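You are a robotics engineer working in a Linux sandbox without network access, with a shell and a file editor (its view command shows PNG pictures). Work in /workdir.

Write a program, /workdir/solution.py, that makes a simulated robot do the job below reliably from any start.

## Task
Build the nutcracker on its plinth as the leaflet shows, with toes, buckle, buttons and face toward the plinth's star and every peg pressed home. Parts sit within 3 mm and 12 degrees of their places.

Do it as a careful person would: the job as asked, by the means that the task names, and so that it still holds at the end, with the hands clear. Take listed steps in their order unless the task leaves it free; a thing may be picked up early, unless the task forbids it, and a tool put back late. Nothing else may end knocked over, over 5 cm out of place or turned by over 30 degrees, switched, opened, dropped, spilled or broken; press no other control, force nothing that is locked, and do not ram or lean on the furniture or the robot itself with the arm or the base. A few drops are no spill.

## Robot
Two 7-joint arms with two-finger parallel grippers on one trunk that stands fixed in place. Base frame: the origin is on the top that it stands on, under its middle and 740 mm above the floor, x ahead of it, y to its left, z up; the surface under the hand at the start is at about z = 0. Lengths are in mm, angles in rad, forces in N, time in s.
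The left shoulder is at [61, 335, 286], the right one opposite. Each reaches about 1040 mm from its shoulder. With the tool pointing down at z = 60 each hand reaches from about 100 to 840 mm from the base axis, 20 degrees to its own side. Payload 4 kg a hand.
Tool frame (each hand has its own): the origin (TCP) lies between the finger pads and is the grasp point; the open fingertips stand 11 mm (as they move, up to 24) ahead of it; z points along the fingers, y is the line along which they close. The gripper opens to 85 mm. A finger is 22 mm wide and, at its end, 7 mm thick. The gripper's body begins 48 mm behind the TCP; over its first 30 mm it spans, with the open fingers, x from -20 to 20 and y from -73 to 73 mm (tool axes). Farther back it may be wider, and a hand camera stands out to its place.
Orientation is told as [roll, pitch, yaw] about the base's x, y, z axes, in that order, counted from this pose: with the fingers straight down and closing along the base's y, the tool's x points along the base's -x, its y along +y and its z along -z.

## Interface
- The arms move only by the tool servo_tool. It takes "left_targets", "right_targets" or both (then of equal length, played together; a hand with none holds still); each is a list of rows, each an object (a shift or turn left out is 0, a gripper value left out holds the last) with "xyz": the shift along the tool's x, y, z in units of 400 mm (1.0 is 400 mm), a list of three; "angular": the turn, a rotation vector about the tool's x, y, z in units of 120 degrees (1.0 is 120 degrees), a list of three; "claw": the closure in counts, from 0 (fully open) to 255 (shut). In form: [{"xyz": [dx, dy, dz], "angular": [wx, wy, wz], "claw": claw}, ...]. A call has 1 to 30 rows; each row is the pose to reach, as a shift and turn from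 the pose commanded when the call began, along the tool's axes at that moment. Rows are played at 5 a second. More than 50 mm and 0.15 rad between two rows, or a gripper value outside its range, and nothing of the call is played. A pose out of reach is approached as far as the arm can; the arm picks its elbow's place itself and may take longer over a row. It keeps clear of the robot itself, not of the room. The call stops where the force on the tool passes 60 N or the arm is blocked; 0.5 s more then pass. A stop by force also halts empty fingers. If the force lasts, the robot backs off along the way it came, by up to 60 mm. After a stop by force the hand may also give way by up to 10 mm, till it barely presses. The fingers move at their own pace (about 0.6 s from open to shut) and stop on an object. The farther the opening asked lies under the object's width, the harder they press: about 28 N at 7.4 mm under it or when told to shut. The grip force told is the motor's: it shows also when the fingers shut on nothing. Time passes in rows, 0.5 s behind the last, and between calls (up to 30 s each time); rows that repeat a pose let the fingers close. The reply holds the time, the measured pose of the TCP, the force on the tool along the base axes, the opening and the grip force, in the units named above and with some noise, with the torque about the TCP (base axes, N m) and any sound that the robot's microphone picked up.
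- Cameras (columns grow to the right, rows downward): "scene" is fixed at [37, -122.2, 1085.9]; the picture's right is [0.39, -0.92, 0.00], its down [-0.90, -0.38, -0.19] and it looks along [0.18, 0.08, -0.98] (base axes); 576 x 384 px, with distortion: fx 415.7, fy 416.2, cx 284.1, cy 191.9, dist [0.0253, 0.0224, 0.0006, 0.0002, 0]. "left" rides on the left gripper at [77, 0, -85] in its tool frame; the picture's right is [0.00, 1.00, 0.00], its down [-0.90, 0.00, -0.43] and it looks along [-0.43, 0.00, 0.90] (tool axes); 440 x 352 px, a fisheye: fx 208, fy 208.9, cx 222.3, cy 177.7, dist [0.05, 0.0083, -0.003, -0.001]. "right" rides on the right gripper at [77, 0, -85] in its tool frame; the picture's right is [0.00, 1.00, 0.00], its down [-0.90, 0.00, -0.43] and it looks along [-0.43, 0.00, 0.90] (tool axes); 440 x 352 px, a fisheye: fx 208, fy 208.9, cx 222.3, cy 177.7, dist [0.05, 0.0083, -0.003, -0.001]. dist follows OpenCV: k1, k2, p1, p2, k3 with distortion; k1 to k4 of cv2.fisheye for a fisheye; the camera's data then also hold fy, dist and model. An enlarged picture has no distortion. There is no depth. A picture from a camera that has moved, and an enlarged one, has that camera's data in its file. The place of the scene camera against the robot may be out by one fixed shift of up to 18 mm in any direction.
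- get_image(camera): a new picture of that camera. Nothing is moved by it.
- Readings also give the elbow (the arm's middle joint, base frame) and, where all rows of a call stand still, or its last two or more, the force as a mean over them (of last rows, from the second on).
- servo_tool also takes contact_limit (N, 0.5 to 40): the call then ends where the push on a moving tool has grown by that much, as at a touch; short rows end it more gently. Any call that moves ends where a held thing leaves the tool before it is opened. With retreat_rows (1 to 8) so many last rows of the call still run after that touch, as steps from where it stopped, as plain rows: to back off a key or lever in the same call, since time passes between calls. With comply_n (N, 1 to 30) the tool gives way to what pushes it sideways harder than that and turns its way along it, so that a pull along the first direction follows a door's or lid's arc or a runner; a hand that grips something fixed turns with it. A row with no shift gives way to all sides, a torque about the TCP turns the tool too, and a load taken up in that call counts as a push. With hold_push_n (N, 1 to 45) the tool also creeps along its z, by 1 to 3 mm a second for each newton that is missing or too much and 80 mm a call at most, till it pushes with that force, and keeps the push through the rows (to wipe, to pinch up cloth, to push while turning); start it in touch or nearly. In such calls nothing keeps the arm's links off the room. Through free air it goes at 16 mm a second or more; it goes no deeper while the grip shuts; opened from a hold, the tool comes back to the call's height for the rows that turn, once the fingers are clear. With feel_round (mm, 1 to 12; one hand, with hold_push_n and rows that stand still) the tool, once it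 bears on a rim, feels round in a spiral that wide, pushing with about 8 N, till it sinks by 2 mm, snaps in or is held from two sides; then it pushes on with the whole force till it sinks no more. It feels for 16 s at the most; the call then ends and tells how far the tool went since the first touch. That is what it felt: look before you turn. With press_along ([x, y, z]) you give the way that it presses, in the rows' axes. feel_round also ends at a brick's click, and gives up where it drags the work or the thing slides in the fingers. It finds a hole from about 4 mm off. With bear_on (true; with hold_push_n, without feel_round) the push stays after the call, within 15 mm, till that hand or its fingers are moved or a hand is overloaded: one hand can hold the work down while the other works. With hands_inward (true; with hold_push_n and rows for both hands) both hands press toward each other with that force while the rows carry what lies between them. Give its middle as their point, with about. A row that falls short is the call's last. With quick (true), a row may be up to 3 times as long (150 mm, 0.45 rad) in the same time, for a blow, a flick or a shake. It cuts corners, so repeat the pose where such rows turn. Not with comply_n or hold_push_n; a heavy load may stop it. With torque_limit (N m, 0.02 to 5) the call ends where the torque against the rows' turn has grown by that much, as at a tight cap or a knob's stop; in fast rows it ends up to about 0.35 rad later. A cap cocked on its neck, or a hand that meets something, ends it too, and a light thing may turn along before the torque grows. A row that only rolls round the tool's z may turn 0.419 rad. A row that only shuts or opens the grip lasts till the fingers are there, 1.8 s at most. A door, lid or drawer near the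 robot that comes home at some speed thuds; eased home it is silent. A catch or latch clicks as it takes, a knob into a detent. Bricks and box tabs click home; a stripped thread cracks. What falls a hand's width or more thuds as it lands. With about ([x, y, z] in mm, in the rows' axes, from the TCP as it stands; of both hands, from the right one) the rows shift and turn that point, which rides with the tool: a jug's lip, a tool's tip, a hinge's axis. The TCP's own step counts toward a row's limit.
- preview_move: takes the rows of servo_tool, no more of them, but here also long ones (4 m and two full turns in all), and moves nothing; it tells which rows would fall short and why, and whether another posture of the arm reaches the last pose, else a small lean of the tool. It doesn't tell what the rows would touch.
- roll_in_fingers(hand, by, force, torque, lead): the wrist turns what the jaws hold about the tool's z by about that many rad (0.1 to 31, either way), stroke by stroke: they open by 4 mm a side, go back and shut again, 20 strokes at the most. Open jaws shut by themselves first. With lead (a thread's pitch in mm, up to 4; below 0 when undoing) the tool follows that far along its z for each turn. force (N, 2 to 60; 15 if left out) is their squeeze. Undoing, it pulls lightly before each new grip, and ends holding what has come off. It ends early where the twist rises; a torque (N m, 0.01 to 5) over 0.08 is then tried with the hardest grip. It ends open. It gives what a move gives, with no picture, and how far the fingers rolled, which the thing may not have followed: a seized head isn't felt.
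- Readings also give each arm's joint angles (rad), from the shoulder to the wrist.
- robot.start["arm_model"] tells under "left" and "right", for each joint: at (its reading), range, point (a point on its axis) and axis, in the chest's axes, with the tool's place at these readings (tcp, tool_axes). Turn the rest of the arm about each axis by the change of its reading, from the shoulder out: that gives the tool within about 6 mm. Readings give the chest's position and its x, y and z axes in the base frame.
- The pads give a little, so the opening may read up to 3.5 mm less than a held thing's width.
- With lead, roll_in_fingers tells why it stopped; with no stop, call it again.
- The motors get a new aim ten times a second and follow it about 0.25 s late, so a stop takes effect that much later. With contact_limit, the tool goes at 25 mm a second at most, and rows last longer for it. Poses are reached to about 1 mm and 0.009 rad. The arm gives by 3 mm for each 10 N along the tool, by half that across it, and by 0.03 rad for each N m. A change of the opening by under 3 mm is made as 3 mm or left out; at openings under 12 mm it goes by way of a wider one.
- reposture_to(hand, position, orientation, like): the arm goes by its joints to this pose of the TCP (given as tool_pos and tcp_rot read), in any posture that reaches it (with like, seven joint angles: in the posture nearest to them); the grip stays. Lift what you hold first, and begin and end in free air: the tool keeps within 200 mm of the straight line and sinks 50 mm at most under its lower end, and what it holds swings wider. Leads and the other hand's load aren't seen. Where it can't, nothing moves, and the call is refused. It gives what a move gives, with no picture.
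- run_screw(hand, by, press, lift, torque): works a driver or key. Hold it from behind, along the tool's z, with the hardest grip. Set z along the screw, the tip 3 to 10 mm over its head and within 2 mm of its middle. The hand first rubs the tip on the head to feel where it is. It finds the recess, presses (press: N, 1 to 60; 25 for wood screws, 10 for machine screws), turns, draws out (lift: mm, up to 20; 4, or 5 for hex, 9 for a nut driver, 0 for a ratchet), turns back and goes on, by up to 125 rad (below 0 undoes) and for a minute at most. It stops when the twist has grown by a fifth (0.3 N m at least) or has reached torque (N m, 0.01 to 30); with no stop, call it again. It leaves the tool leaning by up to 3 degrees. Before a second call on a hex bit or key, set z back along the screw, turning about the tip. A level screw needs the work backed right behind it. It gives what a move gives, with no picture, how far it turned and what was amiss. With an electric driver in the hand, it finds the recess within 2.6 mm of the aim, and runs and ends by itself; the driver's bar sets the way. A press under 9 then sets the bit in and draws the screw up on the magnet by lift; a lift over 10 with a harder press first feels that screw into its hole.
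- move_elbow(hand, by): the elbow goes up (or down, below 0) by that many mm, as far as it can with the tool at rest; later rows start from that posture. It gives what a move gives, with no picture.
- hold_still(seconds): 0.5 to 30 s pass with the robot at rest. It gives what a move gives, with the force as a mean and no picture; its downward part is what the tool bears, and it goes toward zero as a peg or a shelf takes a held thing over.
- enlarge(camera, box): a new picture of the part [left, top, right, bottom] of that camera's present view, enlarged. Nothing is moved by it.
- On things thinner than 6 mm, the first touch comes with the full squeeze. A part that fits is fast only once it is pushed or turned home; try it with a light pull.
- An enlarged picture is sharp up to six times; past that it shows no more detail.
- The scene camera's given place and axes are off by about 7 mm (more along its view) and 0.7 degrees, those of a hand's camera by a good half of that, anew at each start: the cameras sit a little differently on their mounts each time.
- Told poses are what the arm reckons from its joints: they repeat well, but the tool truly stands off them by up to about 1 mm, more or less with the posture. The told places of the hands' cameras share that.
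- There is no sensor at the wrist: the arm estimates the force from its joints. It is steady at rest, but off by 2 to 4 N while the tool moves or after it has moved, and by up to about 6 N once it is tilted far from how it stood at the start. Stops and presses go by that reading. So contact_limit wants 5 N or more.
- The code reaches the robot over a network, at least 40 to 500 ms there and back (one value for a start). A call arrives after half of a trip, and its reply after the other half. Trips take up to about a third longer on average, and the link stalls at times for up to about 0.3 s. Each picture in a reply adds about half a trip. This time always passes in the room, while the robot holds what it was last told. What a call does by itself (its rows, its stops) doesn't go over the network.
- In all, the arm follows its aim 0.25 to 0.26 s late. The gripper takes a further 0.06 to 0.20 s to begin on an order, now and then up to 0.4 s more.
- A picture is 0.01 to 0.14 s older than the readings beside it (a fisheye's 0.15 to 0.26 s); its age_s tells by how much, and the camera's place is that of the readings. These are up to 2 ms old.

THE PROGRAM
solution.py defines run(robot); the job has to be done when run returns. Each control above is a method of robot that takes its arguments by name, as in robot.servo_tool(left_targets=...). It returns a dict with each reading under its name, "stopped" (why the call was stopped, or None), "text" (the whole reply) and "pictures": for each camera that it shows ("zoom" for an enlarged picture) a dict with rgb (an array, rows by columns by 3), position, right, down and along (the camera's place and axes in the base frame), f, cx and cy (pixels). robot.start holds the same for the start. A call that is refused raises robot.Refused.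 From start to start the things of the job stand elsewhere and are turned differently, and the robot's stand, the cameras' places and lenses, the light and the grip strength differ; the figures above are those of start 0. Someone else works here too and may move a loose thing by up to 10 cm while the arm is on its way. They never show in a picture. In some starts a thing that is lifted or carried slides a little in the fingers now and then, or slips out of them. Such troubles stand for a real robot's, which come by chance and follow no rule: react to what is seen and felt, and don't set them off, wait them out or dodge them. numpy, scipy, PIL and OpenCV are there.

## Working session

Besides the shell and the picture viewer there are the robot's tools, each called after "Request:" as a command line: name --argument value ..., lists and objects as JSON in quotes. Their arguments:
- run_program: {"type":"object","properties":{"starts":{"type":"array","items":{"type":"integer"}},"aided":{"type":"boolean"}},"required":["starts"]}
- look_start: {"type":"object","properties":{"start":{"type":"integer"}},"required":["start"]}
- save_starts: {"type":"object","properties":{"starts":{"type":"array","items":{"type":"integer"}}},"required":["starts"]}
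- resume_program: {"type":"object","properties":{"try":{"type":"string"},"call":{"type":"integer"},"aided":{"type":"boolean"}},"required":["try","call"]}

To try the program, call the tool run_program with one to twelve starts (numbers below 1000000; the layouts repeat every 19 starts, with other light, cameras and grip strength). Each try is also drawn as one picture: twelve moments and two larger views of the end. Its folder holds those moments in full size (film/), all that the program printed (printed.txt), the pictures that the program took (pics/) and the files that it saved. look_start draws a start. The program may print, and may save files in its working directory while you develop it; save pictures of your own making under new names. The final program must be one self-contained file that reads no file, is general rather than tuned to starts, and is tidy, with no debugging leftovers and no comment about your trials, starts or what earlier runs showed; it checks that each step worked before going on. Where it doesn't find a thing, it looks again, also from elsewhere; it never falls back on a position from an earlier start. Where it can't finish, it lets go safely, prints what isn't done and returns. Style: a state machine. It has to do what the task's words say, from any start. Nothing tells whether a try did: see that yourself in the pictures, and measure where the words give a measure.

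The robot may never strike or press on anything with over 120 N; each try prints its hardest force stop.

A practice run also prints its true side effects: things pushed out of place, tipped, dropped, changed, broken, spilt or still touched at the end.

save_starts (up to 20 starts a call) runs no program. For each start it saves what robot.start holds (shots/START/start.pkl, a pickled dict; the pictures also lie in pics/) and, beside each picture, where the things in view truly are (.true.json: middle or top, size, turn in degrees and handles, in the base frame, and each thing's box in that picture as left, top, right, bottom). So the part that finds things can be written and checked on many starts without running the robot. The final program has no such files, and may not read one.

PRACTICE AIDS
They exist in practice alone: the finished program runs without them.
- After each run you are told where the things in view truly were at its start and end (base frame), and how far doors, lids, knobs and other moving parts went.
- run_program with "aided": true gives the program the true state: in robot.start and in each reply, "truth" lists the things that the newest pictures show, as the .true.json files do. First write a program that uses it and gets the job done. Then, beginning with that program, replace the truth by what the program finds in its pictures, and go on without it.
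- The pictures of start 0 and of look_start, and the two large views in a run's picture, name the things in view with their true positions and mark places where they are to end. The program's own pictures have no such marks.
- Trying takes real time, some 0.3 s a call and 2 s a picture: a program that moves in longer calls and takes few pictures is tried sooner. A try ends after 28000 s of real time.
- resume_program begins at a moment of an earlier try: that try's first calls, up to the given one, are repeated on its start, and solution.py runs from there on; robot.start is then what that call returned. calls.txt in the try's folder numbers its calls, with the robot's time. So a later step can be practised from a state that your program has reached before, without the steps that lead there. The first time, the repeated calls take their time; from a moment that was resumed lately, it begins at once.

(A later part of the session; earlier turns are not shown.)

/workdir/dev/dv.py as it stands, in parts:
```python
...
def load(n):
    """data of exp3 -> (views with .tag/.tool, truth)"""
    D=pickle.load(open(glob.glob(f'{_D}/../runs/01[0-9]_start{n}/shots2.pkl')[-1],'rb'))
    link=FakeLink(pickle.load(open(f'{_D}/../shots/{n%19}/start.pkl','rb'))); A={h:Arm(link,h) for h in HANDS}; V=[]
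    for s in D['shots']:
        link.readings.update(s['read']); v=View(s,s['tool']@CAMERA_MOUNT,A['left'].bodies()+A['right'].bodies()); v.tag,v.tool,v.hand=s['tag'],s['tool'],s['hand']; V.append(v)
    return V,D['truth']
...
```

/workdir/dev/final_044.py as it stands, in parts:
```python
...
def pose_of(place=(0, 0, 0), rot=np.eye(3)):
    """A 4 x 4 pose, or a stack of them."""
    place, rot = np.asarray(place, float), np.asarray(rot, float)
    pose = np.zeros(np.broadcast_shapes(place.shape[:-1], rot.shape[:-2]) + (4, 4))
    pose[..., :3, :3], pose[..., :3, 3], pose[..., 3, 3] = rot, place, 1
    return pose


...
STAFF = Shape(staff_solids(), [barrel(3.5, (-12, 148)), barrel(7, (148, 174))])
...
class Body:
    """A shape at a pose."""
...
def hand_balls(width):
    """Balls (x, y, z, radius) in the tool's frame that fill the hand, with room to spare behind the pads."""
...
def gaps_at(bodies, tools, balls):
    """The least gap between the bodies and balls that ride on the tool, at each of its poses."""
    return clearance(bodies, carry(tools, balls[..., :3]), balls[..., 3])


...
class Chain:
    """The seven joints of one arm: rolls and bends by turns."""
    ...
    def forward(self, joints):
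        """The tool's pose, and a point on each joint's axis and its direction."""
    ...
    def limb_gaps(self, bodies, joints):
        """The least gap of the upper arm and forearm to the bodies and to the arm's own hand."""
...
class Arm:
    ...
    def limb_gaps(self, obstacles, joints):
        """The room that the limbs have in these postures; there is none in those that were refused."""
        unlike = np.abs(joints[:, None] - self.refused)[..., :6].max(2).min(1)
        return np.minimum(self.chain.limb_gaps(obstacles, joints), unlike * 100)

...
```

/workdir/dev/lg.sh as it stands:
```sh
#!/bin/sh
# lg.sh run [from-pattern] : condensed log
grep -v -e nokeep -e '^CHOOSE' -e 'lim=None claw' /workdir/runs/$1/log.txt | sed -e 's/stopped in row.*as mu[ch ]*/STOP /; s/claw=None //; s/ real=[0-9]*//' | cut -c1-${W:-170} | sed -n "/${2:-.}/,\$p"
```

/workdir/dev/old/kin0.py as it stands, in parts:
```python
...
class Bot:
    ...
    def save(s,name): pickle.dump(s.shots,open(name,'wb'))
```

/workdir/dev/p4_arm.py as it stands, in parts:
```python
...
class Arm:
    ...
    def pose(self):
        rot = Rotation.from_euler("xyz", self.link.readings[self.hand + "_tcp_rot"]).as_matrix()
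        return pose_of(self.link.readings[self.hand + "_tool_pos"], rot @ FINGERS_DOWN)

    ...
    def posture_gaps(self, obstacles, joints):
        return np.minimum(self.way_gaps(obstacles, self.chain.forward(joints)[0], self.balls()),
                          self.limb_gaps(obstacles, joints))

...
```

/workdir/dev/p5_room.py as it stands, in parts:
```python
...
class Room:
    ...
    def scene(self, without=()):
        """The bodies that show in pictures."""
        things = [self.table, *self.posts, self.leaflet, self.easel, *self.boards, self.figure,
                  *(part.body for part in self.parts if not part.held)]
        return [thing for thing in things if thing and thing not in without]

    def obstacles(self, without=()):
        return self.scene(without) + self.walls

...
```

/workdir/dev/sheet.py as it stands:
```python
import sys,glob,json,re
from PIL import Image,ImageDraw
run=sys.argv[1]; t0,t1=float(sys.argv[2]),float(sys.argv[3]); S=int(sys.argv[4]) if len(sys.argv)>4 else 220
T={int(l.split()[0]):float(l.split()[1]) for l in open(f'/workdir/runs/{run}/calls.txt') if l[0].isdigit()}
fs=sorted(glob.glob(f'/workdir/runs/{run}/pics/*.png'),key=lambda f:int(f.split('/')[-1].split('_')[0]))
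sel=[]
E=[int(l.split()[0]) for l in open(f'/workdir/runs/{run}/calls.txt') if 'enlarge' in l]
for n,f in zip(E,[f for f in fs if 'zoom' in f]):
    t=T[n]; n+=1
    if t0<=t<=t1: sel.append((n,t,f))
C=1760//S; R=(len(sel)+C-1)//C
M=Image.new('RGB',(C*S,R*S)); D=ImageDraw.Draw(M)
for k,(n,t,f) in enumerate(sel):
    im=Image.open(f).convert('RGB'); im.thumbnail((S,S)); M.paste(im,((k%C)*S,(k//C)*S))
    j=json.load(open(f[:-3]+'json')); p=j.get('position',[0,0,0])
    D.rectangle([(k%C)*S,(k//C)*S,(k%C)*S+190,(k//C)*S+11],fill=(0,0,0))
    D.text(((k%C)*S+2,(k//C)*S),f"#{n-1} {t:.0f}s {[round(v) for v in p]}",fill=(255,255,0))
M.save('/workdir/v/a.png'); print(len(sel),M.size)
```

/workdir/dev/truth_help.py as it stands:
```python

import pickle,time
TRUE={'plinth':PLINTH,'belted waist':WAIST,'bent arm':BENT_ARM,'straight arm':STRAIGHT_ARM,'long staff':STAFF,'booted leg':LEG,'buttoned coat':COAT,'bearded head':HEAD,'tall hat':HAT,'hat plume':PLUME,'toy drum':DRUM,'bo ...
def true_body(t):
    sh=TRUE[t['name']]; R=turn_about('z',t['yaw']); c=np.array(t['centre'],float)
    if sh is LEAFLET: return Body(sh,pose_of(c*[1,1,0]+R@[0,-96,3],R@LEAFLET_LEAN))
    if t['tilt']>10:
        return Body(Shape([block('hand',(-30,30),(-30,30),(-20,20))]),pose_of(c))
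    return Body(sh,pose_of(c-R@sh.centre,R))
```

Request:
run_program --starts '[111]'

```text
start 111: the program ran to its end; ended at 442 s after 246 calls; force stops 0; side effects: nutcracker drum is still touched; picture: runs/048_start111/film.png
truly, at the start (base frame, mm): plinth middle [367.0, 128.0, 12.0], turned 177.0 degrees; belted waist middle [343.0, 419.0, 28.0], turned 91.0 degrees; bent arm middle [422.0, -41.0, 54.0], turned -90.0 degrees; straight arm middle [435.0, -108.0, 49.0], turned -90.0 degrees; long staff middle [435.0, -215.0, 96.0], turned -90.0 degrees; booted leg middle [199.0, 310.0, 10.0], turned -159.0 degrees; booted leg middle [220.0, 453.0, 10.0], turned -110.0 degrees; buttoned coat middle [426.0, 382.0, 34.0], turned -91.0 degrees; bearded head middle [428.0, 531.0, 30.0], turned -91.0 degrees; tall hat middle [160.0, -230.0, 20.0], turned -91.0 degrees; hat plume middle [315.0, -190.0, 24.0], turned -90.0 degrees; toy drum middle [164.0, -134.0, 18.0], turned -102.0 degrees; nutcracker leaflet middle [626.0, 232.0, 133.0], turned -88.0 degrees; head board middle [375.0, -120.0, 37.0], turned -90.0 degrees; body board middle [377.0, 452.0, 8.0], turned -91.0 degrees
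truly, at the end (base frame, mm): plinth middle [367.0, 128.0, 12.0], turned 177.0 degrees; belted waist middle [343.0, 419.0, 28.0], turned 91.0 degrees; bent arm middle [422.0, -41.0, 54.0], turned -90.0 degrees; straight arm middle [435.0, -108.0, 49.0], turned -90.0 degrees; long staff middle [435.0, -215.0, 96.0], turned -90.0 degrees; booted leg middle [354.0, 122.0, 55.0], turned 179.0 degrees; booted leg middle [380.0, 121.0, 55.0], turned 176.0 degrees; buttoned coat middle [426.0, 382.0, 34.0], turned -91.0 degrees; bearded head middle [428.0, 531.0, 30.0], turned -91.0 degrees; tall hat middle [160.0, -230.0, 20.0], turned -91.0 degrees; hat plume middle [315.0, -190.0, 24.0], turned -90.0 degrees; toy drum middle [325.0, 154.0, 112.0], turned -64.0 degrees; head board middle [375.0, -120.0, 37.0], turned -90.0 degrees; nutcracker leaflet middle [626.0, 232.0, 133.0], turned -88.0 degrees; body board middle [377.0, 452.0, 8.0], turned -91.0 degrees
```

```bash
cd /workdir/dev; W=260 ./lg.sh 048_start111 | grep -v -e 'gauge' -e '^    #' | head -60; ls ../runs/048_start111 | head -40; diff <(head -246 ../runs/044_start111/calls.txt) <(head -246 ../runs/048_start111/calls.txt) | head -5
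```

```text
SURVEY  #0 t=0
   STAFF #1 None
   STAFF #26 [ 439.2 -209.2   96. ] tilt 0
   mount [-5.4  0.3  3.7] [367.5 127.8  -0.1]
   mount [0.8 0.  8.6] [367.1 127.7   0.3]
TAKE_STOCK  #60 t=94
   [ -50.  765. -465.  815.] figure [367.1 127.7   0.3] [array([ 375.4, -119.7,   36.5]), array([377.5, 450.6,   7.7])]
   first leg [220.5 452.    8.5] tilt 90; second leg [199.1 308.8   9.3] tilt 90; drum [ 166.5 -134.6   18.5] tilt 6; waist [343.8 418.5  26.9] tilt 0; coat [427.1 380.8  32.8] tilt 0; straight arm [ 435.5 -108.2   48.2] tilt 1; bent arm [421.7 -42.4  55. ] ti
LOCATE first leg #81 t=136
   STAFF #82 [ 435.1 -215.1   96. ] tilt 0
   pin o004 2199.0 [220.2 452.6   9.7] tilt 90 first 0.73/2.5 best[0] 0.73/2.5
PICK first leg #89 t=170
   plan l c=8.6 g=3.5 w=21+13.0 as=0 at=[-17.7  -0.   54.7] lean 60/30 (-13, 12, 24)
   follow o005 first 0.74/2.5 moved [1.4 0.7]
INSPECT first leg #101 t=199
   follow o006 first 0.68/1.6 best[3] 0.68/1.6 moved [0.7 3.9]
CARRY first leg #103 t=200
   plan l c=0.8 g=0.0 w=21+None as=0 at=[-17.4  -0.9  54.9] lean -1/30 (-13, 12, 24)
ALIGN first leg #114 t=224
INSERT first leg #123 t=233
    push #125 5.2/6 5.1/9 5.1/11 4.9/14 4.5/15 3.7/16 2.0/17 1.8/17 0.4/16 -1.6/16snap -2.2/16 -2.4/19 -2.7/21 side [-0.2  0. ] F [ 0.3 -0.6 21.2]
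VERIFY first leg #143 t=253
LOCATE second leg #146 t=254
   pin o010 2063.0 [198.3 308.6  10.5] tilt 89 first 0.68/2.2 best[2] 0.68/2.2
PICK second leg #155 t=273
   plan l c=7.4 g=2.3 w=22+13.0 as=0 at=[14.7  1.8 67.6] lean 59/30 (13, 12, 24)
   follow o011 first 0.75/2.0 moved [1.8 0.7]
INSPECT second leg #167 t=302
   follow o012 first 0.79/1.9 moved [0.4 0.6]
CARRY second leg #169 t=303
   plan l c=2.6 g=0.0 w=22+None as=0 at=[15.   1.2 68. ] lean -1/30 (13, 12, 24)
ALIGN second leg #176 t=322
INSERT second leg #189 t=334
    push #191 5.1/5 5.1/8 5.1/10 4.8/12 4.2/14 3.7/16 1.1/13 0.3/12snap -0.6/15 -0.7/17 -1.4/19 -2.7/20 side [-0.4  0.5] F [-1.5  1.  20.3]
VERIFY second leg #208 t=352
LOCATE drum #211 t=354
   pin o017 4155.0 [ 164.2 -133.1   21.5] tilt 1 first 0.69/2.1 best[1] 0.69/2.1
PICK drum #221 t=377
   plan l c=3.5 g=1.4 w=30+13.0 as=0 at=[ 2.6  0.  32.8] lean 15/15 (44, -22, 24)
   follow o018 first 0.81/2.5 moved [2.7 0.9]
INSPECT drum #235 t=414
   follow o019 first 0.88/2.4 moved [1.5 0.4]
CARRY drum #237 t=415
   plan l c=0.4 g=0.0 w=31+None as=0 at=[ 1.9 -0.3 34.2] lean -1/15 (44, -22, 24)
ALIGN drum #244 t=441
END t 442.0 real 392 calls 247 cpu 44 rss 266 /workdir/runs/048_start111 2 True
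calls.txt
d004.pkl
d005.pkl
d006.pkl
d007.pkl
d008.pkl
d009.pkl
d010.pkl
d011.pkl
d012.pkl
d013.pkl
d014.pkl
d015.pkl
d016.pkl
d017.pkl
d018.pkl
d019.pkl
film
film.png
log.txt
o001_survey.jpg
o002_survey.jpg
o003_survey.jpg
o004_pin_first_leg.jpg
o005_follow_first_leg.jpg
o006_follow_first_leg.jpg
o007_gauge_first_leg.jpg
o008_gauge_first_leg.jpg
o009_gauge_first_leg.jpg
o010_pin_second_leg.jpg
o011_follow_second_leg.jpg
o012_follow_second_leg.jpg
o013_gauge_second_leg.jpg
o014_gauge_second_leg.jpg
o015_gauge_second_leg.jpg
o016_gauge_second_leg.jpg
o017_pin_drum.jpg
o018_follow_drum.jpg
o019_follow_drum.jpg
pics
1,2c1,2
< 1 2.5 s reposture_to
< 2 4.8 s reposture_to
---
> 1 2.4 s reposture_to
```

```bash
cat > /workdir/solution.py <<'E'
def run(robot):
    s = robot.start
    print(s.get("right_joint angles"), s.get("right_tool_pos"), s.get("right_tcp_rot"), s.get("right_grip_width"))
    robot.get_image(camera="scene")
E
cd /workdir/dev; cat p3_robot.py
```

```text
# ---------------------------------------------------------------- the robot's geometry

FINGERS_DOWN = np.diag([-1.0, 1.0, -1.0])
CAMERA_MOUNT = pose_of([77, 0, -85], turn_about("y", -25.5) @ turn_about("z", 90))
FAR = 60.0      # gaps wider than this are not told apart


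def fingertip(width):
    """How far the fingertips stand ahead of the TCP at this opening."""
    return np.sqrt(57.5 ** 2 - (width / 2 - 5.5) ** 2) - 33


@functools.lru_cache(None)
def hand_balls(width):
    """Balls (x, y, z, radius) in the tool's frame that fill the hand, with room to spare behind the pads."""
    pad, tip = width / 2, fingertip(width)
    knuckle = np.array([0, np.interp(width, (0, 40, 85), (54, 59, 63)), np.interp(width, (0, 85), (-62, -86)), 14])
    joint = np.array([0, pad + 22, tip - 51, 14])
    side = [(x, pad + 3.5, tip - z, 3.5) for x in (-7.5, 0, 7.5) for z in (3.5, 10, 17, 25, 34)]
    side += [(x, pad + y, tip - 0.5, 0.6) for x in (-10.5, 10.5) for y in (0.6, 6.5)]
    side += [(x, pad + 6.5, tip - z, 6.5) for x in (-4, 4) for z in (13, 24, 35)]
    side += [joint, (joint + knuckle) / 2, knuckle, (0, 16, -68, 24), (0, 24, -86, 24)]
    side += [(x, pad + 7, tip - 49, 10) for x in (-8, 8)] + [(x, pad / 2 + 10, tip / 2 - 64, 12) for x in (-10, 10)]
    side += [(62, 28, -152, 28)]
    middle = [(0, 0, -122, 47), (0, 0, -160, 46), (0, 0, -205, 47), (0, 0, -255, 50), (0, 0, -308, 55),
              (81, 0, -98, 25), (54, 0, -110, 16), (-41, 0, -97, 27)]
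    return np.concatenate([side, np.multiply(side, (1, -1, 1, 1)), middle])


def balls_for(widths, shape=None, grips=None):
    """For each opening the hand's balls, and behind them those of a shape held at each grip."""
    balls = np.array([hand_balls(round(width)) for width in np.clip(widths, 0, 85)])
    if shape is None:
        return balls
    skin = carry(grips, shape.skin(40)[0])
    return np.concatenate([balls, np.concatenate([skin, np.full(skin.shape[:-1] + (1,), 3.0)], -1)], 1)


@functools.lru_cache(None)
def hand_shape(width):
    """The hand at this opening, as it hides things in pictures."""
    pad, tip = width / 2, fingertip(width)
    solids = [loft("hand", (-100, 39), (-310, 42), sides=12), block("hand", (-20, 20), (-43, 43), (-102, -47)),
              block("hand", (36, 101), (-16, 16), (-124, -87)), block("hand", (-54, -27), (-16, 16), (-119, -81)),
              block("hand", (38, 81), (-50, 50), (-166, -137))]
    for side in (-1, 1):
        solids += [block("hand", (-11, 11), side * np.array([pad, pad + 7]), (tip - 38, tip)),
                   block("hand", (-9, 9), side * np.array([pad + 7, pad + 13]), (tip - 44, tip - 6)),
                   Solid([(x * wide, side * y, z) for x in (-1, 1) for wide, y, z in (
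                       (14, pad, tip - 38), (14, pad + 31, tip - 44), (20, 70, -62), (20, 68, -91), (20, 8, -85))],
                       "hand")]
    return Shape(solids)


@functools.lru_cache(None)
def limb_shape(length):
    return Shape([loft("hand", (-45, 50), (length + 45, 50), sides=12)], [barrel(50, (-45, length + 45))])


def frame_along(way):
    """Some rotation whose z axis points that way."""
    way = unit(way)
    across = unit(np.cross(way, [0.31, 0.95, 0.02]))
    return np.stack([across, np.cross(way, across), way], -1)


def clearance(bodies, centres, radii):
    """The least gap between the bodies and each set of balls (sets by balls by 3)."""
    flat = centres.reshape(-1, 3)
    sizes = np.broadcast_to(radii, centres.shape[:-1]).ravel()
    gaps, squares = np.full(len(flat), FAR), np.sum(flat ** 2, 1)
    for body in bodies:
        middle = body.centre
        near = np.nonzero(squares - 2 * flat @ middle + middle @ middle < (body.shape.radius + FAR + sizes) ** 2)[0]
        if not len(near):
            continue
        local, gap = body.pose[:3, :3].T @ (flat[near] - body.pose[:3, 3]).T, np.inf
        for centre, half, rounding in body.shape.bulks:
            x, y, z = np.abs(local - centre[:, None]) - (half - (rounding, rounding, 0))[:, None]
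            side = np.sqrt(np.maximum(x, 0) ** 2 + np.maximum(y, 0) ** 2) + np.minimum(np.maximum(x, y), 0) - rounding
            gap = np.minimum(gap, np.sqrt(np.maximum(side, 0) ** 2 + np.maximum(z, 0) ** 2)
                             + np.minimum(np.maximum(side, z), 0))
        gaps[near] = np.minimum(gaps[near], gap - sizes[near])
    return gaps.reshape(centres.shape[:-1]).min(-1)


def gaps_at(bodies, tools, balls):
    """The least gap between the bodies and balls that ride on the tool, at each of its poses."""
    return clearance(bodies, carry(tools, balls[..., :3]), balls[..., 3])


def tightness(gaps):
    """What it costs to work in so little room."""
    return np.where(gaps > 1.5, (np.maximum(7 - gaps, 0) / 4) ** 2, np.inf)


def backed(tools, by):
    """Tool poses drawn back along the fingers."""
    return shifted(tools, -tools[..., :3, 2] * np.asarray(by)[..., None])


def limbs_at(points):
    """Points along the upper arm and the forearm, from those on the joints' axes."""
    shoulder, elbow, wrist = (points[:, None, k] for k in (1, 3, 5))
    return np.concatenate([shoulder + (elbow - shoulder) * np.linspace(0.4, 1, 5)[:, None],
                           elbow + (wrist - elbow) * np.linspace(0.2, 0.8, 4)[:, None]], 1)


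class Chain:
    """The seven joints of one arm: rolls and bends by turns."""

    def __init__(self, model, chest):
        self.reference = np.array(model["at"])
        self.low, self.high = np.transpose(model["range"])
        self.points, self.axes = np.add(model["point"], chest), unit(model["axis"])
        self.tool = pose_of(np.add(model["tcp"], chest), turn(rotvec_of(np.transpose(model["tool_axes"]))))
        self.stretched, points, axes = self.forward(np.zeros(7))
        self.signs = np.round(axes[:, 1] + axes[:, 2])
        self.shoulder = np.append(points[0, :2], points[1, 2])
        self.lengths = np.diff([points[1, 2], points[3, 2], points[5, 2], self.stretched[2, 3]])

    def forward(self, joints):
        """The tool's pose, and a point on each joint's axis and its direction."""
        rot, shift, points, axes = np.eye(3), np.zeros(joints.shape[:-1] + (3,)), [], []
        for point, axis, angle in zip(self.points, self.axes, np.moveaxis(joints - self.reference, -1, 0)):
            points.append(rot @ point + shift)
            axes.append(rot @ axis + 0 * shift)
            cross, angle = np.cross(np.eye(3), axis), angle[..., None, None]
            rot = rot @ (np.eye(3) + np.sin(angle) * cross + (1 - np.cos(angle)) * (cross @ cross))
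            shift = points[-1] - rot @ point
        return pose_of(shift, rot) @ self.tool, np.stack(points, -2), np.stack(axes, -2)

    def refine(self, poses, joints, rounds=6):
        """Postures near these that reach the poses, and whether they do."""
        for _ in range(rounds):
            tool, points, axes = self.forward(joints)
            miss = np.concatenate([(poses[..., :3, 3] - tool[..., :3, 3]) / 300,
                                   rotvec_of(poses[..., :3, :3] @ np.swapaxes(tool[..., :3, :3], -1, -2))], -1)
            slopes = np.concatenate([np.cross(axes, tool[..., None, :3, 3] - points) / 300, axes], -1)
            normal = np.swapaxes(slopes, -1, -2) @ slopes + 1e-3 * np.eye(6)
            step = (slopes @ np.linalg.solve(normal, miss[..., None]))[..., 0]
            joints = joints + step / np.maximum(1, 2 * np.abs(step).max(-1, keepdims=True))
        return joints, (np.linalg.norm(miss, axis=-1) < 4e-3) & (self.leeway(joints).min(-1) > 0.05)

    def leeway(self, joints):
        return np.minimum(joints - self.low, self.high - joints)

    def sketch(self, poses, swivels):
        """Rough postures for each pose: for each swivel of the elbow, the wrist bent either way."""
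        upper, fore, hand = self.lengths
        poses = poses[:, None]
        span = poses[..., :3, 3] - hand * poses[..., :3, 2] - self.shoulder
        far, way = np.linalg.norm(span, axis=-1, keepdims=True), unit(span)
        out = np.clip((far ** 2 + upper ** 2 - fore ** 2) / (2 * far * upper), -1, 1)
        aside = unit(np.cross(UP, way))
        swivels = np.radians(swivels)[:, None]
        arm = way * out + (np.cross(way, aside) * np.cos(swivels) + aside * np.sin(swivels)) * np.sqrt(1 - out ** 2)
        forearm = unit(span - upper * arm)
        facing = np.where(np.sum(arm[..., :2] * forearm[..., :2], -1) * arm[..., 2]
                          >= np.sum(arm[..., :2] ** 2, -1) * forearm[..., 2], 1, -1)
        angles = [np.arctan2(facing * arm[..., 1], facing * arm[..., 0]), facing * np.arccos(arm[..., 2])]
        rot = turn_about("z", np.degrees(angles[0])) @ turn_about("y", np.degrees(angles[1]))
        local = np.einsum("...ij,...i->...j", rot, forearm)
        angles += [np.arctan2(local[..., 1], local[..., 0]), np.arccos(np.clip(local[..., 2], -1, 1))]
        rot = rot @ turn_about("z", np.degrees(angles[2])) @ turn_about("y", np.degrees(angles[3]))
        rest = np.swapaxes(rot, -1, -2) @ poses[..., :3, :3] @ self.stretched[:3, :3].T
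        return self.signs * np.concatenate([np.stack(angles + [
            np.arctan2(bend * rest[..., 1, 2], bend * rest[..., 0, 2]),
            bend * np.arccos(np.clip(rest[..., 2, 2], -1, 1)),
            np.arctan2(bend * rest[..., 2, 1], -bend * rest[..., 2, 0])], -1) for bend in (1, -1)], 1)

    def strain(self, joints):
        """How awkward postures are: near a joint's end, or with a straight wrist or elbow."""
        return (np.sum(np.maximum(0.45 - self.leeway(joints), 0) ** 2, -1) * 12
                + np.sum(np.maximum(0.6 - np.abs(joints[..., [3, 5]]), 0) ** 2, -1) * 14)

    def reach_costs(self, poses):
        """About how awkward it is to reach each pose."""
        joints = self.sketch(poses, (0, 40, -40))
        return np.where(self.leeway(joints).min(-1) > 0, self.strain(joints), 15).min(1)

    def limb_gaps(self, bodies, joints):
        """The least gap of the upper arm and forearm to the bodies and to the arm's own hand."""
        tool, points, _ = self.forward(joints)
        shoulder, elbow = points[:, 1:2], points[:, 3:4]
        hand = hand_balls(85)[hand_balls(85)[:, 3] > 13]
        away, way = carry(tool, hand[:, :3]) - shoulder, unit(elbow - shoulder)
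        away -= way * np.clip(np.sum(away * way, -1, keepdims=True), 0, self.lengths[0])
        to_hand = (np.linalg.norm(away, axis=-1) - hand[:, 3] - 55).min(1)
        return np.minimum(clearance(bodies, limbs_at(points), 58), to_hand)
```

Request:
resume_program --try "044_start111" --call 238

```text
start 111: the program ran to its end; ended at 431 s after 1 calls; force stops 0; side effects: nutcracker drum is still touched; picture: runs/049_start111/film.png
truly, at the start (base frame, mm): plinth middle [367.0, 128.0, 12.0], turned 177.0 degrees; belted waist middle [343.0, 419.0, 28.0], turned 91.0 degrees; bent arm middle [422.0, -41.0, 54.0], turned -90.0 degrees; straight arm middle [435.0, -108.0, 49.0], turned -90.0 degrees; long staff middle [435.0, -215.0, 96.0], turned -90.0 degrees; booted leg middle [199.0, 310.0, 10.0], turned -159.0 degrees; booted leg middle [220.0, 453.0, 10.0], turned -110.0 degrees; buttoned coat middle [426.0, 382.0, 34.0], turned -91.0 degrees; bearded head middle [428.0, 531.0, 30.0], turned -91.0 degrees; tall hat middle [160.0, -230.0, 20.0], turned -91.0 degrees; hat plume middle [315.0, -190.0, 24.0], turned -90.0 degrees; toy drum middle [164.0, -134.0, 18.0], turned -102.0 degrees; nutcracker leaflet middle [626.0, 232.0, 133.0], turned -88.0 degrees; head board middle [375.0, -120.0, 37.0], turned -90.0 degrees; body board middle [377.0, 452.0, 8.0], turned -91.0 degrees
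truly, at the end (base frame, mm): plinth middle [367.0, 128.0, 12.0], turned 177.0 degrees; belted waist middle [343.0, 419.0, 28.0], turned 91.0 degrees; straight arm middle [435.0, -108.0, 49.0], turned -90.0 degrees; long staff middle [435.0, -215.0, 96.0], turned -90.0 degrees; booted leg middle [354.0, 122.0, 55.0], turned 179.0 degrees; booted leg middle [380.0, 121.0, 56.0], turned 176.0 degrees; buttoned coat middle [426.0, 382.0, 34.0], turned -91.0 degrees; bearded head middle [428.0, 531.0, 30.0], turned -91.0 degrees; tall hat middle [160.0, -230.0, 20.0], turned -91.0 degrees; hat plume middle [315.0, -190.0, 24.0], turned -90.0 degrees; toy drum middle [164.0, -133.0, 123.0], turned -102.0 degrees; head board middle [375.0, -120.0, 37.0], turned -90.0 degrees
[-0.108, 0.419, -0.134, 1.953, 1.15, -0.155, 1.651] [674.5, -273.0, 243.2] [0.538, -0.705, -0.491] 85.0
```

Request:
resume_program --try "044_start111" --call 239

```text
start 111: the program ran to its end; ended at 435 s after 1 calls; force stops 0; side effects: nutcracker drum is still touched; nutcracker staff is still touched; picture: runs/050_start111/film.png
truly, at the start (base frame, mm): plinth middle [367.0, 128.0, 12.0], turned 177.0 degrees; belted waist middle [343.0, 419.0, 28.0], turned 91.0 degrees; bent arm middle [422.0, -41.0, 54.0], turned -90.0 degrees; straight arm middle [435.0, -108.0, 49.0], turned -90.0 degrees; long staff middle [435.0, -215.0, 96.0], turned -90.0 degrees; booted leg middle [199.0, 310.0, 10.0], turned -159.0 degrees; booted leg middle [220.0, 453.0, 10.0], turned -110.0 degrees; buttoned coat middle [426.0, 382.0, 34.0], turned -91.0 degrees; bearded head middle [428.0, 531.0, 30.0], turned -91.0 degrees; tall hat middle [160.0, -230.0, 20.0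], turned -91.0 degrees; hat plume middle [315.0, -190.0, 24.0], turned -90.0 degrees; toy drum middle [164.0, -134.0, 18.0], turned -102.0 degrees; nutcracker leaflet middle [626.0, 232.0, 133.0], turned -88.0 degrees; head board middle [375.0, -120.0, 37.0], turned -90.0 degrees; body board middle [377.0, 452.0, 8.0], turned -91.0 degrees
truly, at the end (base frame, mm): plinth middle [367.0, 128.0, 12.0], turned 177.0 degrees; belted waist middle [343.0, 419.0, 28.0], turned 91.0 degrees; bent arm middle [377.0, -48.0, 54.0], turned -105.0 degrees; straight arm middle [373.0, -116.0, 49.0], turned -105.0 degrees; long staff middle [343.0, -221.0, 96.0], turned -90.0 degrees; booted leg middle [354.0, 122.0, 55.0], turned 179.0 degrees; booted leg middle [380.0, 121.0, 56.0], turned 176.0 degrees; buttoned coat middle [426.0, 382.0, 34.0], turned -91.0 degrees; bearded head middle [428.0, 531.0, 30.0], turned -91.0 degrees; tall hat middle [150.0, -229.0, 20.0], turned -69.0 degrees; hat plume middle [236.0, -164.0, 24.0], turned -105.0 degrees; toy drum middle [164.0, -133.0, 123.0], turned -102.0 degrees; head board middle [312.0, -112.0, 37.0], turned -105.0 degrees; nutcracker leaflet middle [626.0, 232.0, 133.0], turned -88.0 degrees
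[-0.133, 0.679, -0.04, 2.353, 1.805, -1.098, 1.548] [335.9, -84.4, 160.9] [1.098, -0.092, 0.122] 85.0
```

```bash
cd /workdir/dev; cat dv.py | head -30; ls /workdir/shots | head -30; cat > t_hit.py <<'E'
import pickle,numpy as np,importlib.util,sys
sp=importlib.util.spec_from_file_location('S','final_044.py'); S=importlib.util.module_from_spec(sp); sp.loader.exec_module(S)
np.set_printoptions(precision=1,suppress=True,linewidth=200)
import glob
st=pickle.load(open(sorted(glob.glob('/workdir/shots/*/start.pkl'))[0],'rb'))
ch=S.Chain(st['arm_model']['right'],st['chest position'])
a=np.array([-0.108, 0.419, -0.134, 1.953, 1.15, -0.155, 1.651]); b=np.array([-0.133, 0.679, -0.04, 2.353, 1.805, -1.098, 1.548])
J=np.linspace(a,b,25); T,P,_=ch.forward(J)
staff=S.Body(S.STAFF,S.pose_of((435,-215,15)))
print(staff.centre, S.STAFF.corners.min(0),S.STAFF.corners.max(0), S.STAFF.bulks)
balls=S.hand_balls(85)
g=S.gaps_at([staff],T,balls); l=ch.limb_gaps([staff],J)
for k in range(25): print(T[k,:3,3],P[k,5],round(g[k],1),round(l[k],1))
E
python3 t_hit.py
```

```text
import pickle,time,os,glob,sys
_D=os.path.dirname(os.path.abspath(__file__))
for _f in sorted(glob.glob(_D+'/p[0-9]*.py'))+[_D+'/truth_help.py']: exec(compile(open(_f).read(),_f,'exec'))
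from PIL import Image,ImageDraw
np.set_printoptions(precision=2,suppress=True,linewidth=170)
def overlay(view,bodies,scale=1,others=[]):
    im=cv2.resize(view.rgb,None,fx=scale,fy=scale,interpolation=cv2.INTER_CUBIC)
    for b in bodies:
        P=visible_edges(view,b,[o for o in bodies if o is not b]+others,1.0)[0]
        for u in (view.project(carry(b.pose,P))+.5)*scale-.5: cv2.circle(im,(int(u[0]*16),int(u[1]*16)),10,(0,255,255),-1,cv2.LINE_AA,4)
    return im
def sheet(ims,out='/workdir/v/a.png',cols=4,size=440,labels=None):
    rows=(len(ims)+cols-1)//cols; M=Image.new('RGB',(size*cols,size*rows))
    for k,a in enumerate(ims):
        im=Image.fromarray(a); s=size/max(im.size)
        if s!=1: im=im.resize((int(im.width*s),int(im.height*s)),Image.LANCZOS)
        ImageDraw.Draw(im).text((3,3),str(labels[k] if labels else k),fill=(255,0,255)); M.paste(im,((k%cols)*size,(k//cols)*size))
    M.save(out)
class FakeLink:
    def __init__(s,start): s.robot=type('R',(),dict(start=start))(); s.readings=dict(start)
def load(n):
    """data of exp3 -> (views with .tag/.tool, truth)"""
    D=pickle.load(open(glob.glob(f'{_D}/../runs/01[0-9]_start{n}/shots2.pkl')[-1],'rb'))
    link=FakeLink(pickle.load(open(f'{_D}/../shots/{n%19}/start.pkl','rb'))); A={h:Arm(link,h) for h in HANDS}; V=[]
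    for s in D['shots']:
        link.readings.update(s['read']); v=View(s,s['tool']@CAMERA_MOUNT,A['left'].bodies()+A['right'].bodies()); v.tag,v.tool,v.hand=s['tag'],s['tool'],s['hand']; V.append(v)
    return V,D['truth']
def arms_of(n):
    link=FakeLink(pickle.load(open(f'{_D}/../shots/{n%19}/start.pkl','rb'))); A=[Arm(link,h) for h in HANDS]; A[0].other,A[1].other=A[1],A[0]; return A
def err(body,T):
0
1
10
11
12
13
14
15
16
17
18
2
3
4
5
6
7
8
9
[ 435. -215.   96.] [ -7.  -7. -12.] [  7.   7. 174.] [(array([ 0.,  0., 68.]), array([ 3.5,  3.5, 80. ]), 3.5), (array([  0.,   0., 161.]), array([ 7.,  7., 13.]), 7)]
[ 674.6 -273.7  243.3] [ 448.1 -331.8  446.1] 60.0 60.0
[ 668.  -264.9  233.7] [ 446.1 -333.4  438.2] 60.0 60.0
[ 660.6 -255.9  224.2] [ 443.8 -334.9  430.5] 60.0 60.0
[ 652.4 -246.7  215. ] [ 441.4 -336.5  422.9] 60.0 60.0
[ 643.3 -237.5  206. ] [ 438.8 -337.9  415.4] 60.0 60.0
[ 633.4 -228.2  197.3] [ 436.  -339.4  408.1] 51.5 60.0
[ 622.7 -218.8  189. ] [ 433.  -340.8  401. ] 39.2 60.0
[ 611.2 -209.4  181.1] [ 429.9 -342.2  394. ] 26.6 60.0
[ 598.9 -200.1  173.7] [ 426.6 -343.5  387.1] 13.8 60.0
[ 585.9 -190.9  166.8] [ 423.2 -344.8  380.4] 0.9 60.0
[ 572.1 -181.7  160.6] [ 419.6 -346.1  373.9] -12.1 60.0
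[ 557.8 -172.7  155. ] [ 415.8 -347.3  367.5] -25.0 60.0
[ 542.7 -163.9  150.1] [ 412.  -348.5  361.3] -25.4 60.0
[ 527.2 -155.4  145.9] [ 408.  -349.7  355.3] -11.8 60.0
[ 511.  -147.   142.6] [ 403.8 -350.8  349.4] -8.3 60.0
[ 494.5 -139.   140.1] [ 399.6 -351.9  343.7] -11.7 60.0
[ 477.5 -131.3  138.5] [ 395.2 -352.9  338.2] -18.6 60.0
[ 460.2 -123.9  137.8] [ 390.7 -353.9  332.9] -21.3 60.0
[ 442.7 -116.9  138.1] [ 386.2 -354.8  327.8] -21.8 60.0
[ 425.  -110.4  139.4] [ 381.5 -355.7  322.9] -15.8 60.0
[ 407.1 -104.2  141.6] [ 376.7 -356.6  318.1] -6.0 60.0
[389.3 -98.6 144.9] [ 371.9 -357.4  313.6] 5.6 60.0
[371.5 -93.4 149.1] [ 366.9 -358.2  309.3] 17.7 60.0
[353.8 -88.7 154.4] [ 362.  -358.9  305.1] 28.4 60.0
[336.3 -84.6 160.7] [ 356.9 -359.6  301.1] 40.3 60.0
```

```bash
cd /workdir/dev; cat t_wall2.py | head -30; ls ../runs/048_start111/*.pkl | tr '\n' ' '; cat > ld.py <<'E'
from dv import *
import dv
def _new(c): return c.__new__(c)
dv._new=_new
def load_state(path):
    class U(pickle.Unpickler):
        def persistent_load(s,i): return None if i in('robot','none') else getattr(dv,i)
        def find_class(s,m,n):
            return getattr(dv,n) if hasattr(dv,n) and (m.startswith('<') or m in('__main__','solution')) else super().find_class(m,n)
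    return U(open(path,'rb')).load()
E
cat > t_park.py <<'E'
from ld import *
job=load_state('/workdir/runs/048_start111/state237_carry.pkl'); room=job.room
print(room.extent)
for arm in job.arms:
    print(arm.hand,arm.parked[0][:3,3],arm.pose[:3,3],arm.posture_gaps(room.obstacles(),arm.parked[1][None]),arm.posture_gaps(room.walls,arm.parked[1][None]),arm.posture_gaps(room.scene(),arm.parked[1][None]))
E
python3 t_park.py
```

```text
from dv import *
rng=np.random.default_rng(int(sys.argv[1])); where=sys.argv[2]
job=state('035_start83/state557_pick.pkl'); room=job.room; pl=job.planner
fresh={p.name:p for p in list_parts()}
job.part.body=None
for name in sys.argv[3:]:
    part=fresh[name.replace('_',' ')]; room.parts.append(part); out=[]
    for k in range(6):
        turns=resting_turns(part.shape); turns=turns[np.abs(turns[:,2,2])<0.45]; rot=turns[rng.integers(len(turns))]
        if k%2:
            a=np.degrees(np.arctan2(rot[1,2],rot[0,2])); rot=turn_about('z',-a+rng.choice([0,180])+rng.normal(0,12)+90*(where=='back'))@rot
        pose=laid(part.shape,rot); c=carry(pose,part.shape.corners).max(0)
        at={'left':(rng.uniform(200,620),565-c[1],0),'back':(707-c[0],rng.uniform(250,470),0),'corner':(707-c[0]-rng.uniform(0,30),565-c[1],0)}[where]
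        part.body=Body(part.shape,shifted(pose,at)); room.set_table(np.array([(-50,705.),(-695,555)])); room.widen_table(part.body)
        p=pl.freeing(part,job.arms); tag='F'
        if not p: p=pl.raking(part,job.arms); tag='R'
        out.append(f"{tag}{p.cost:.0f}/w{p.grasp['width']:.0f}" if p else f'NONE@{at[0]:.0f}')
    room.parts.pop(); print(where,name,' '.join(out),flush=True)
../runs/048_start111/d004.pkl ../runs/048_start111/d005.pkl ../runs/048_start111/d006.pkl ../runs/048_start111/d007.pkl ../runs/048_start111/d008.pkl ../runs/048_start111/d009.pkl ../runs/048_start111/d010.pkl ../runs/048_start111/d011.pkl ../runs/048_start111/d012.pkl ../runs/048_start111/d013.pkl ../runs/048_start111/d014.pkl ../runs/048_start111/d015.pkl ../runs/048_start111/d016.pkl ../runs/048_start111/d017.pkl ../runs/048_start111/d018.pkl ../runs/048_start111/d019.pkl ../runs/048_start111/state103_carry.pkl ../runs/048_start111/state114_align.pkl ../runs/048_start111/state123_insert.pkl ../runs/048_start111/state143_verify.pkl ../runs/048_start111/state146_choose.pkl ../runs/048_start111/state155_pick.pkl ../runs/048_start111/state169_carry.pkl ../runs/048_start111/state176_align.pkl ../runs/048_start111/state189_insert.pkl ../runs/048_start111/state208_verify.pkl ../runs/048_start111/state211_choose.pkl ../runs/048_start111/state221_pick.pkl ../runs/048_start111/state237_carry.pkl ../runs/048_start111/state244_align.pkl ../runs/048_start111/state81_choose.pkl ../runs/048_start111/state89_pick.pkl ../runs/048_start111/stock81.pkl [[ -50.  765.]
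 [-465.  815.]]
left [283.56 417.25 421.26] [ 162.8 -136.7  150.1] [48.28] [60.] [48.28]
right [ 277.67 -418.84  420.5 ] [ 277.5 -418.5  420.6] [-55.71] [-55.71] [47.58]
```

```bash
cd /workdir/runs; python3 -c "
from PIL import Image
import glob
fs=sorted(glob.glob('044_start117/film/*.png'))
ims=[Image.open(f) for f in fs]
sel=[4,5,6,7,8,9]
W=ims[0].size[0];H=ims[0].size[1]
o=Image.new('RGB',(W*3,H*2))
for k,i in enumerate(sel): o.paste(ims[i],((k%3)*W,(k//3)*H))
o=o.resize((1800,int(1800*o.size[1]/o.size[0])))
o.save('/workdir/v/b.png')
"; cd ../dev; python3 sheet.py 044_start117 1130 1720 176
```

```text
53 (1760, 1056)
```

View /workdir/v/b.png

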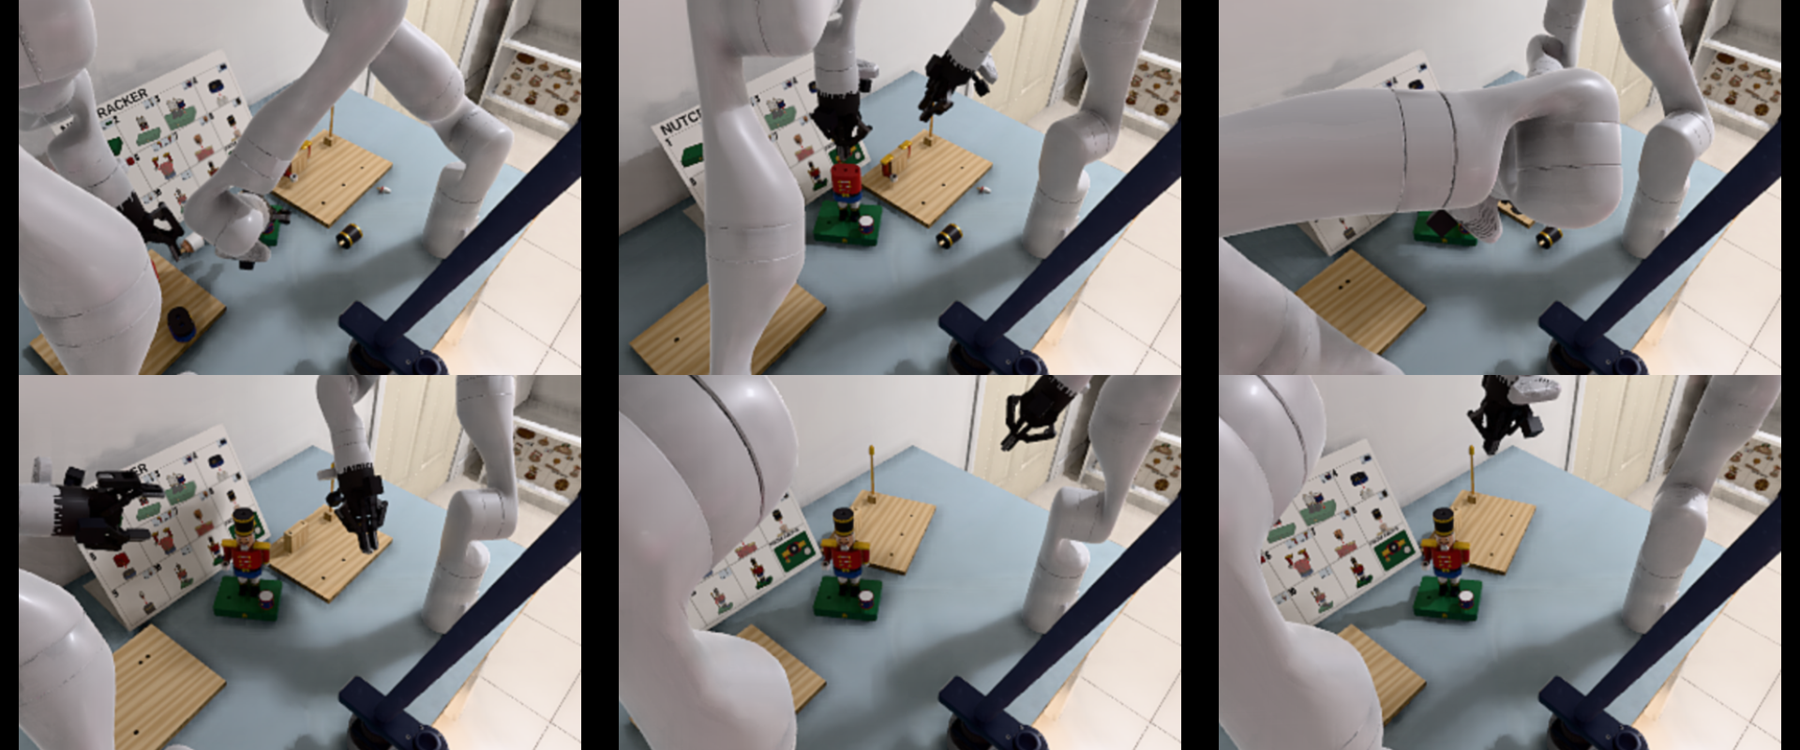

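View /workdir/v/a.png

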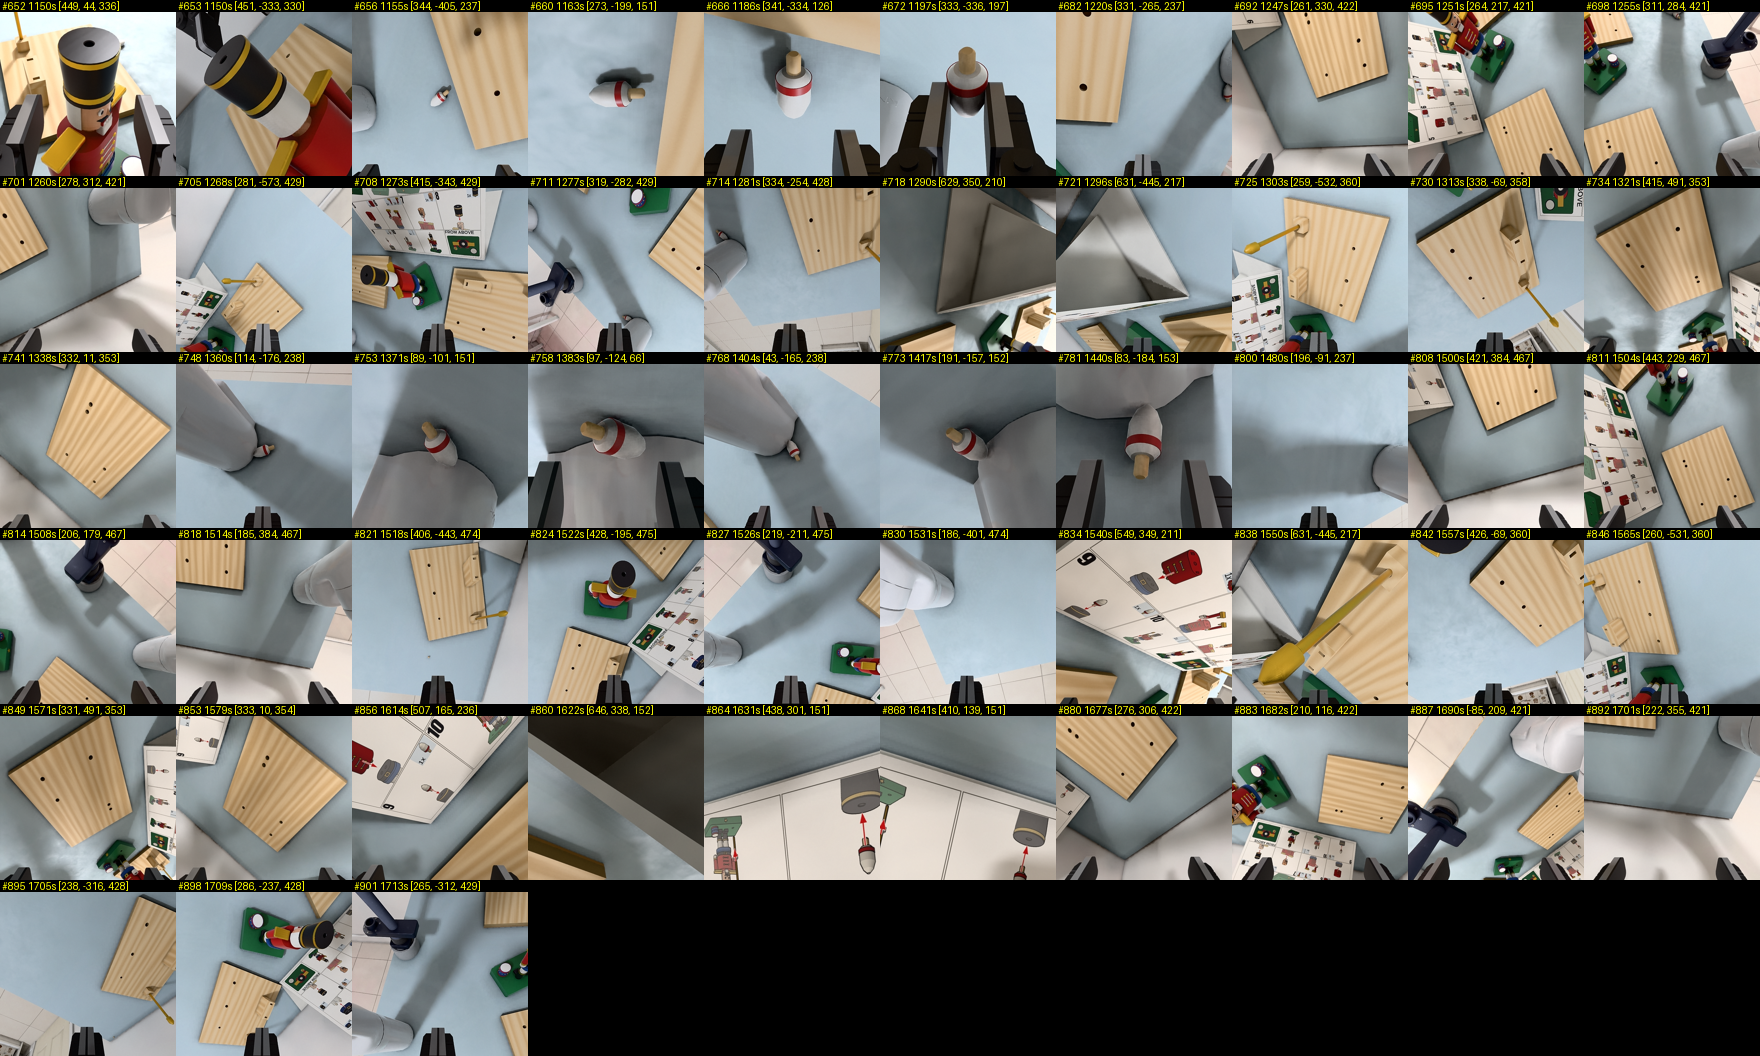

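```bash
cd /workdir/runs; sed -n '672,683p;756,802p;828,842p' 044_start117/calls.txt | awk '{printf "%s:%s:%s ", $1,$2,substr($4,1,3)}'; cat > /workdir/solution.py <<'E'
def run(robot):
    s = robot.start
    print(s.get("stopped"), s.get("heard"), s.get("right_joint angles"), s.get("right_tool_pos"), s.get("right_tcp_rot"), s.get("right_grip_width"), s.get("right_force"))
    robot.get_image(camera="scene")
    robot.get_image(camera="right")
E
```

```text
672:1196.6:enl 673:1200.6:rep 674:1203.9:rep 675:1205.9:ser 676:1209.9:ser 677:1211.2:ser 678:1213.0:hol 679:1215.8:rep 680:1218.6:rep 681:1219.8:hol 682:1220.1:enl 683:1223.6:rep 756:1381.0:ser 757:1382.3:hol 758:1382.6:enl 759:1384.8:ser 760:1386.5:ser 761:1388.9:ser 762:1390.3:ser 763:1392.7:ser 764:1396.4:rep 765:1399.5:rep 766:1402.6:rep 767:1403.9:hol 768:1404.2:enl 769:1408.3:rep 770:1411.9:rep 771:1415.5:rep 772:1416.8:hol 773:1417.0:enl 774:1421.3:ser 775:1424.5:rep 776:1427.7:rep 777:1430.9:rep 778:1434.2:rep 779:1438.4:ser 780:1439.7:hol 781:1439.9:enl 782:1442.5:ser 783:1444.5:ser 784:1446.1:ser 785:1449.7:ser 786:1452.4:ser 787:1454.7:ser 788:1456.3:rep 789:1458.6:ser 790:1461.0:ser 791:1462.4:rep 792:1464.8:ser 793:1467.1:ser 794:1468.5:rep 795:1469.7:ser 796:1471.5:hol 797:1474.8:rep 798:1478.0:rep 799:1479.3:hol 800:1479.6:enl 801:1483.2:rep 802:1486.5:rep 828:1529.8:rep 829:1531.1:hol 830:1531.3:enl 831:1535.8:rep 832:1539.0:rep 833:1540.2:hol 834:1540.5:enl 835:1544.5:rep 836:1548.4:rep 837:1549.6:hol 838:1549.9:enl 839:1552.6:rep 840:1555.1:rep 841:1556.3:hol 842:1556.6:enl 
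```

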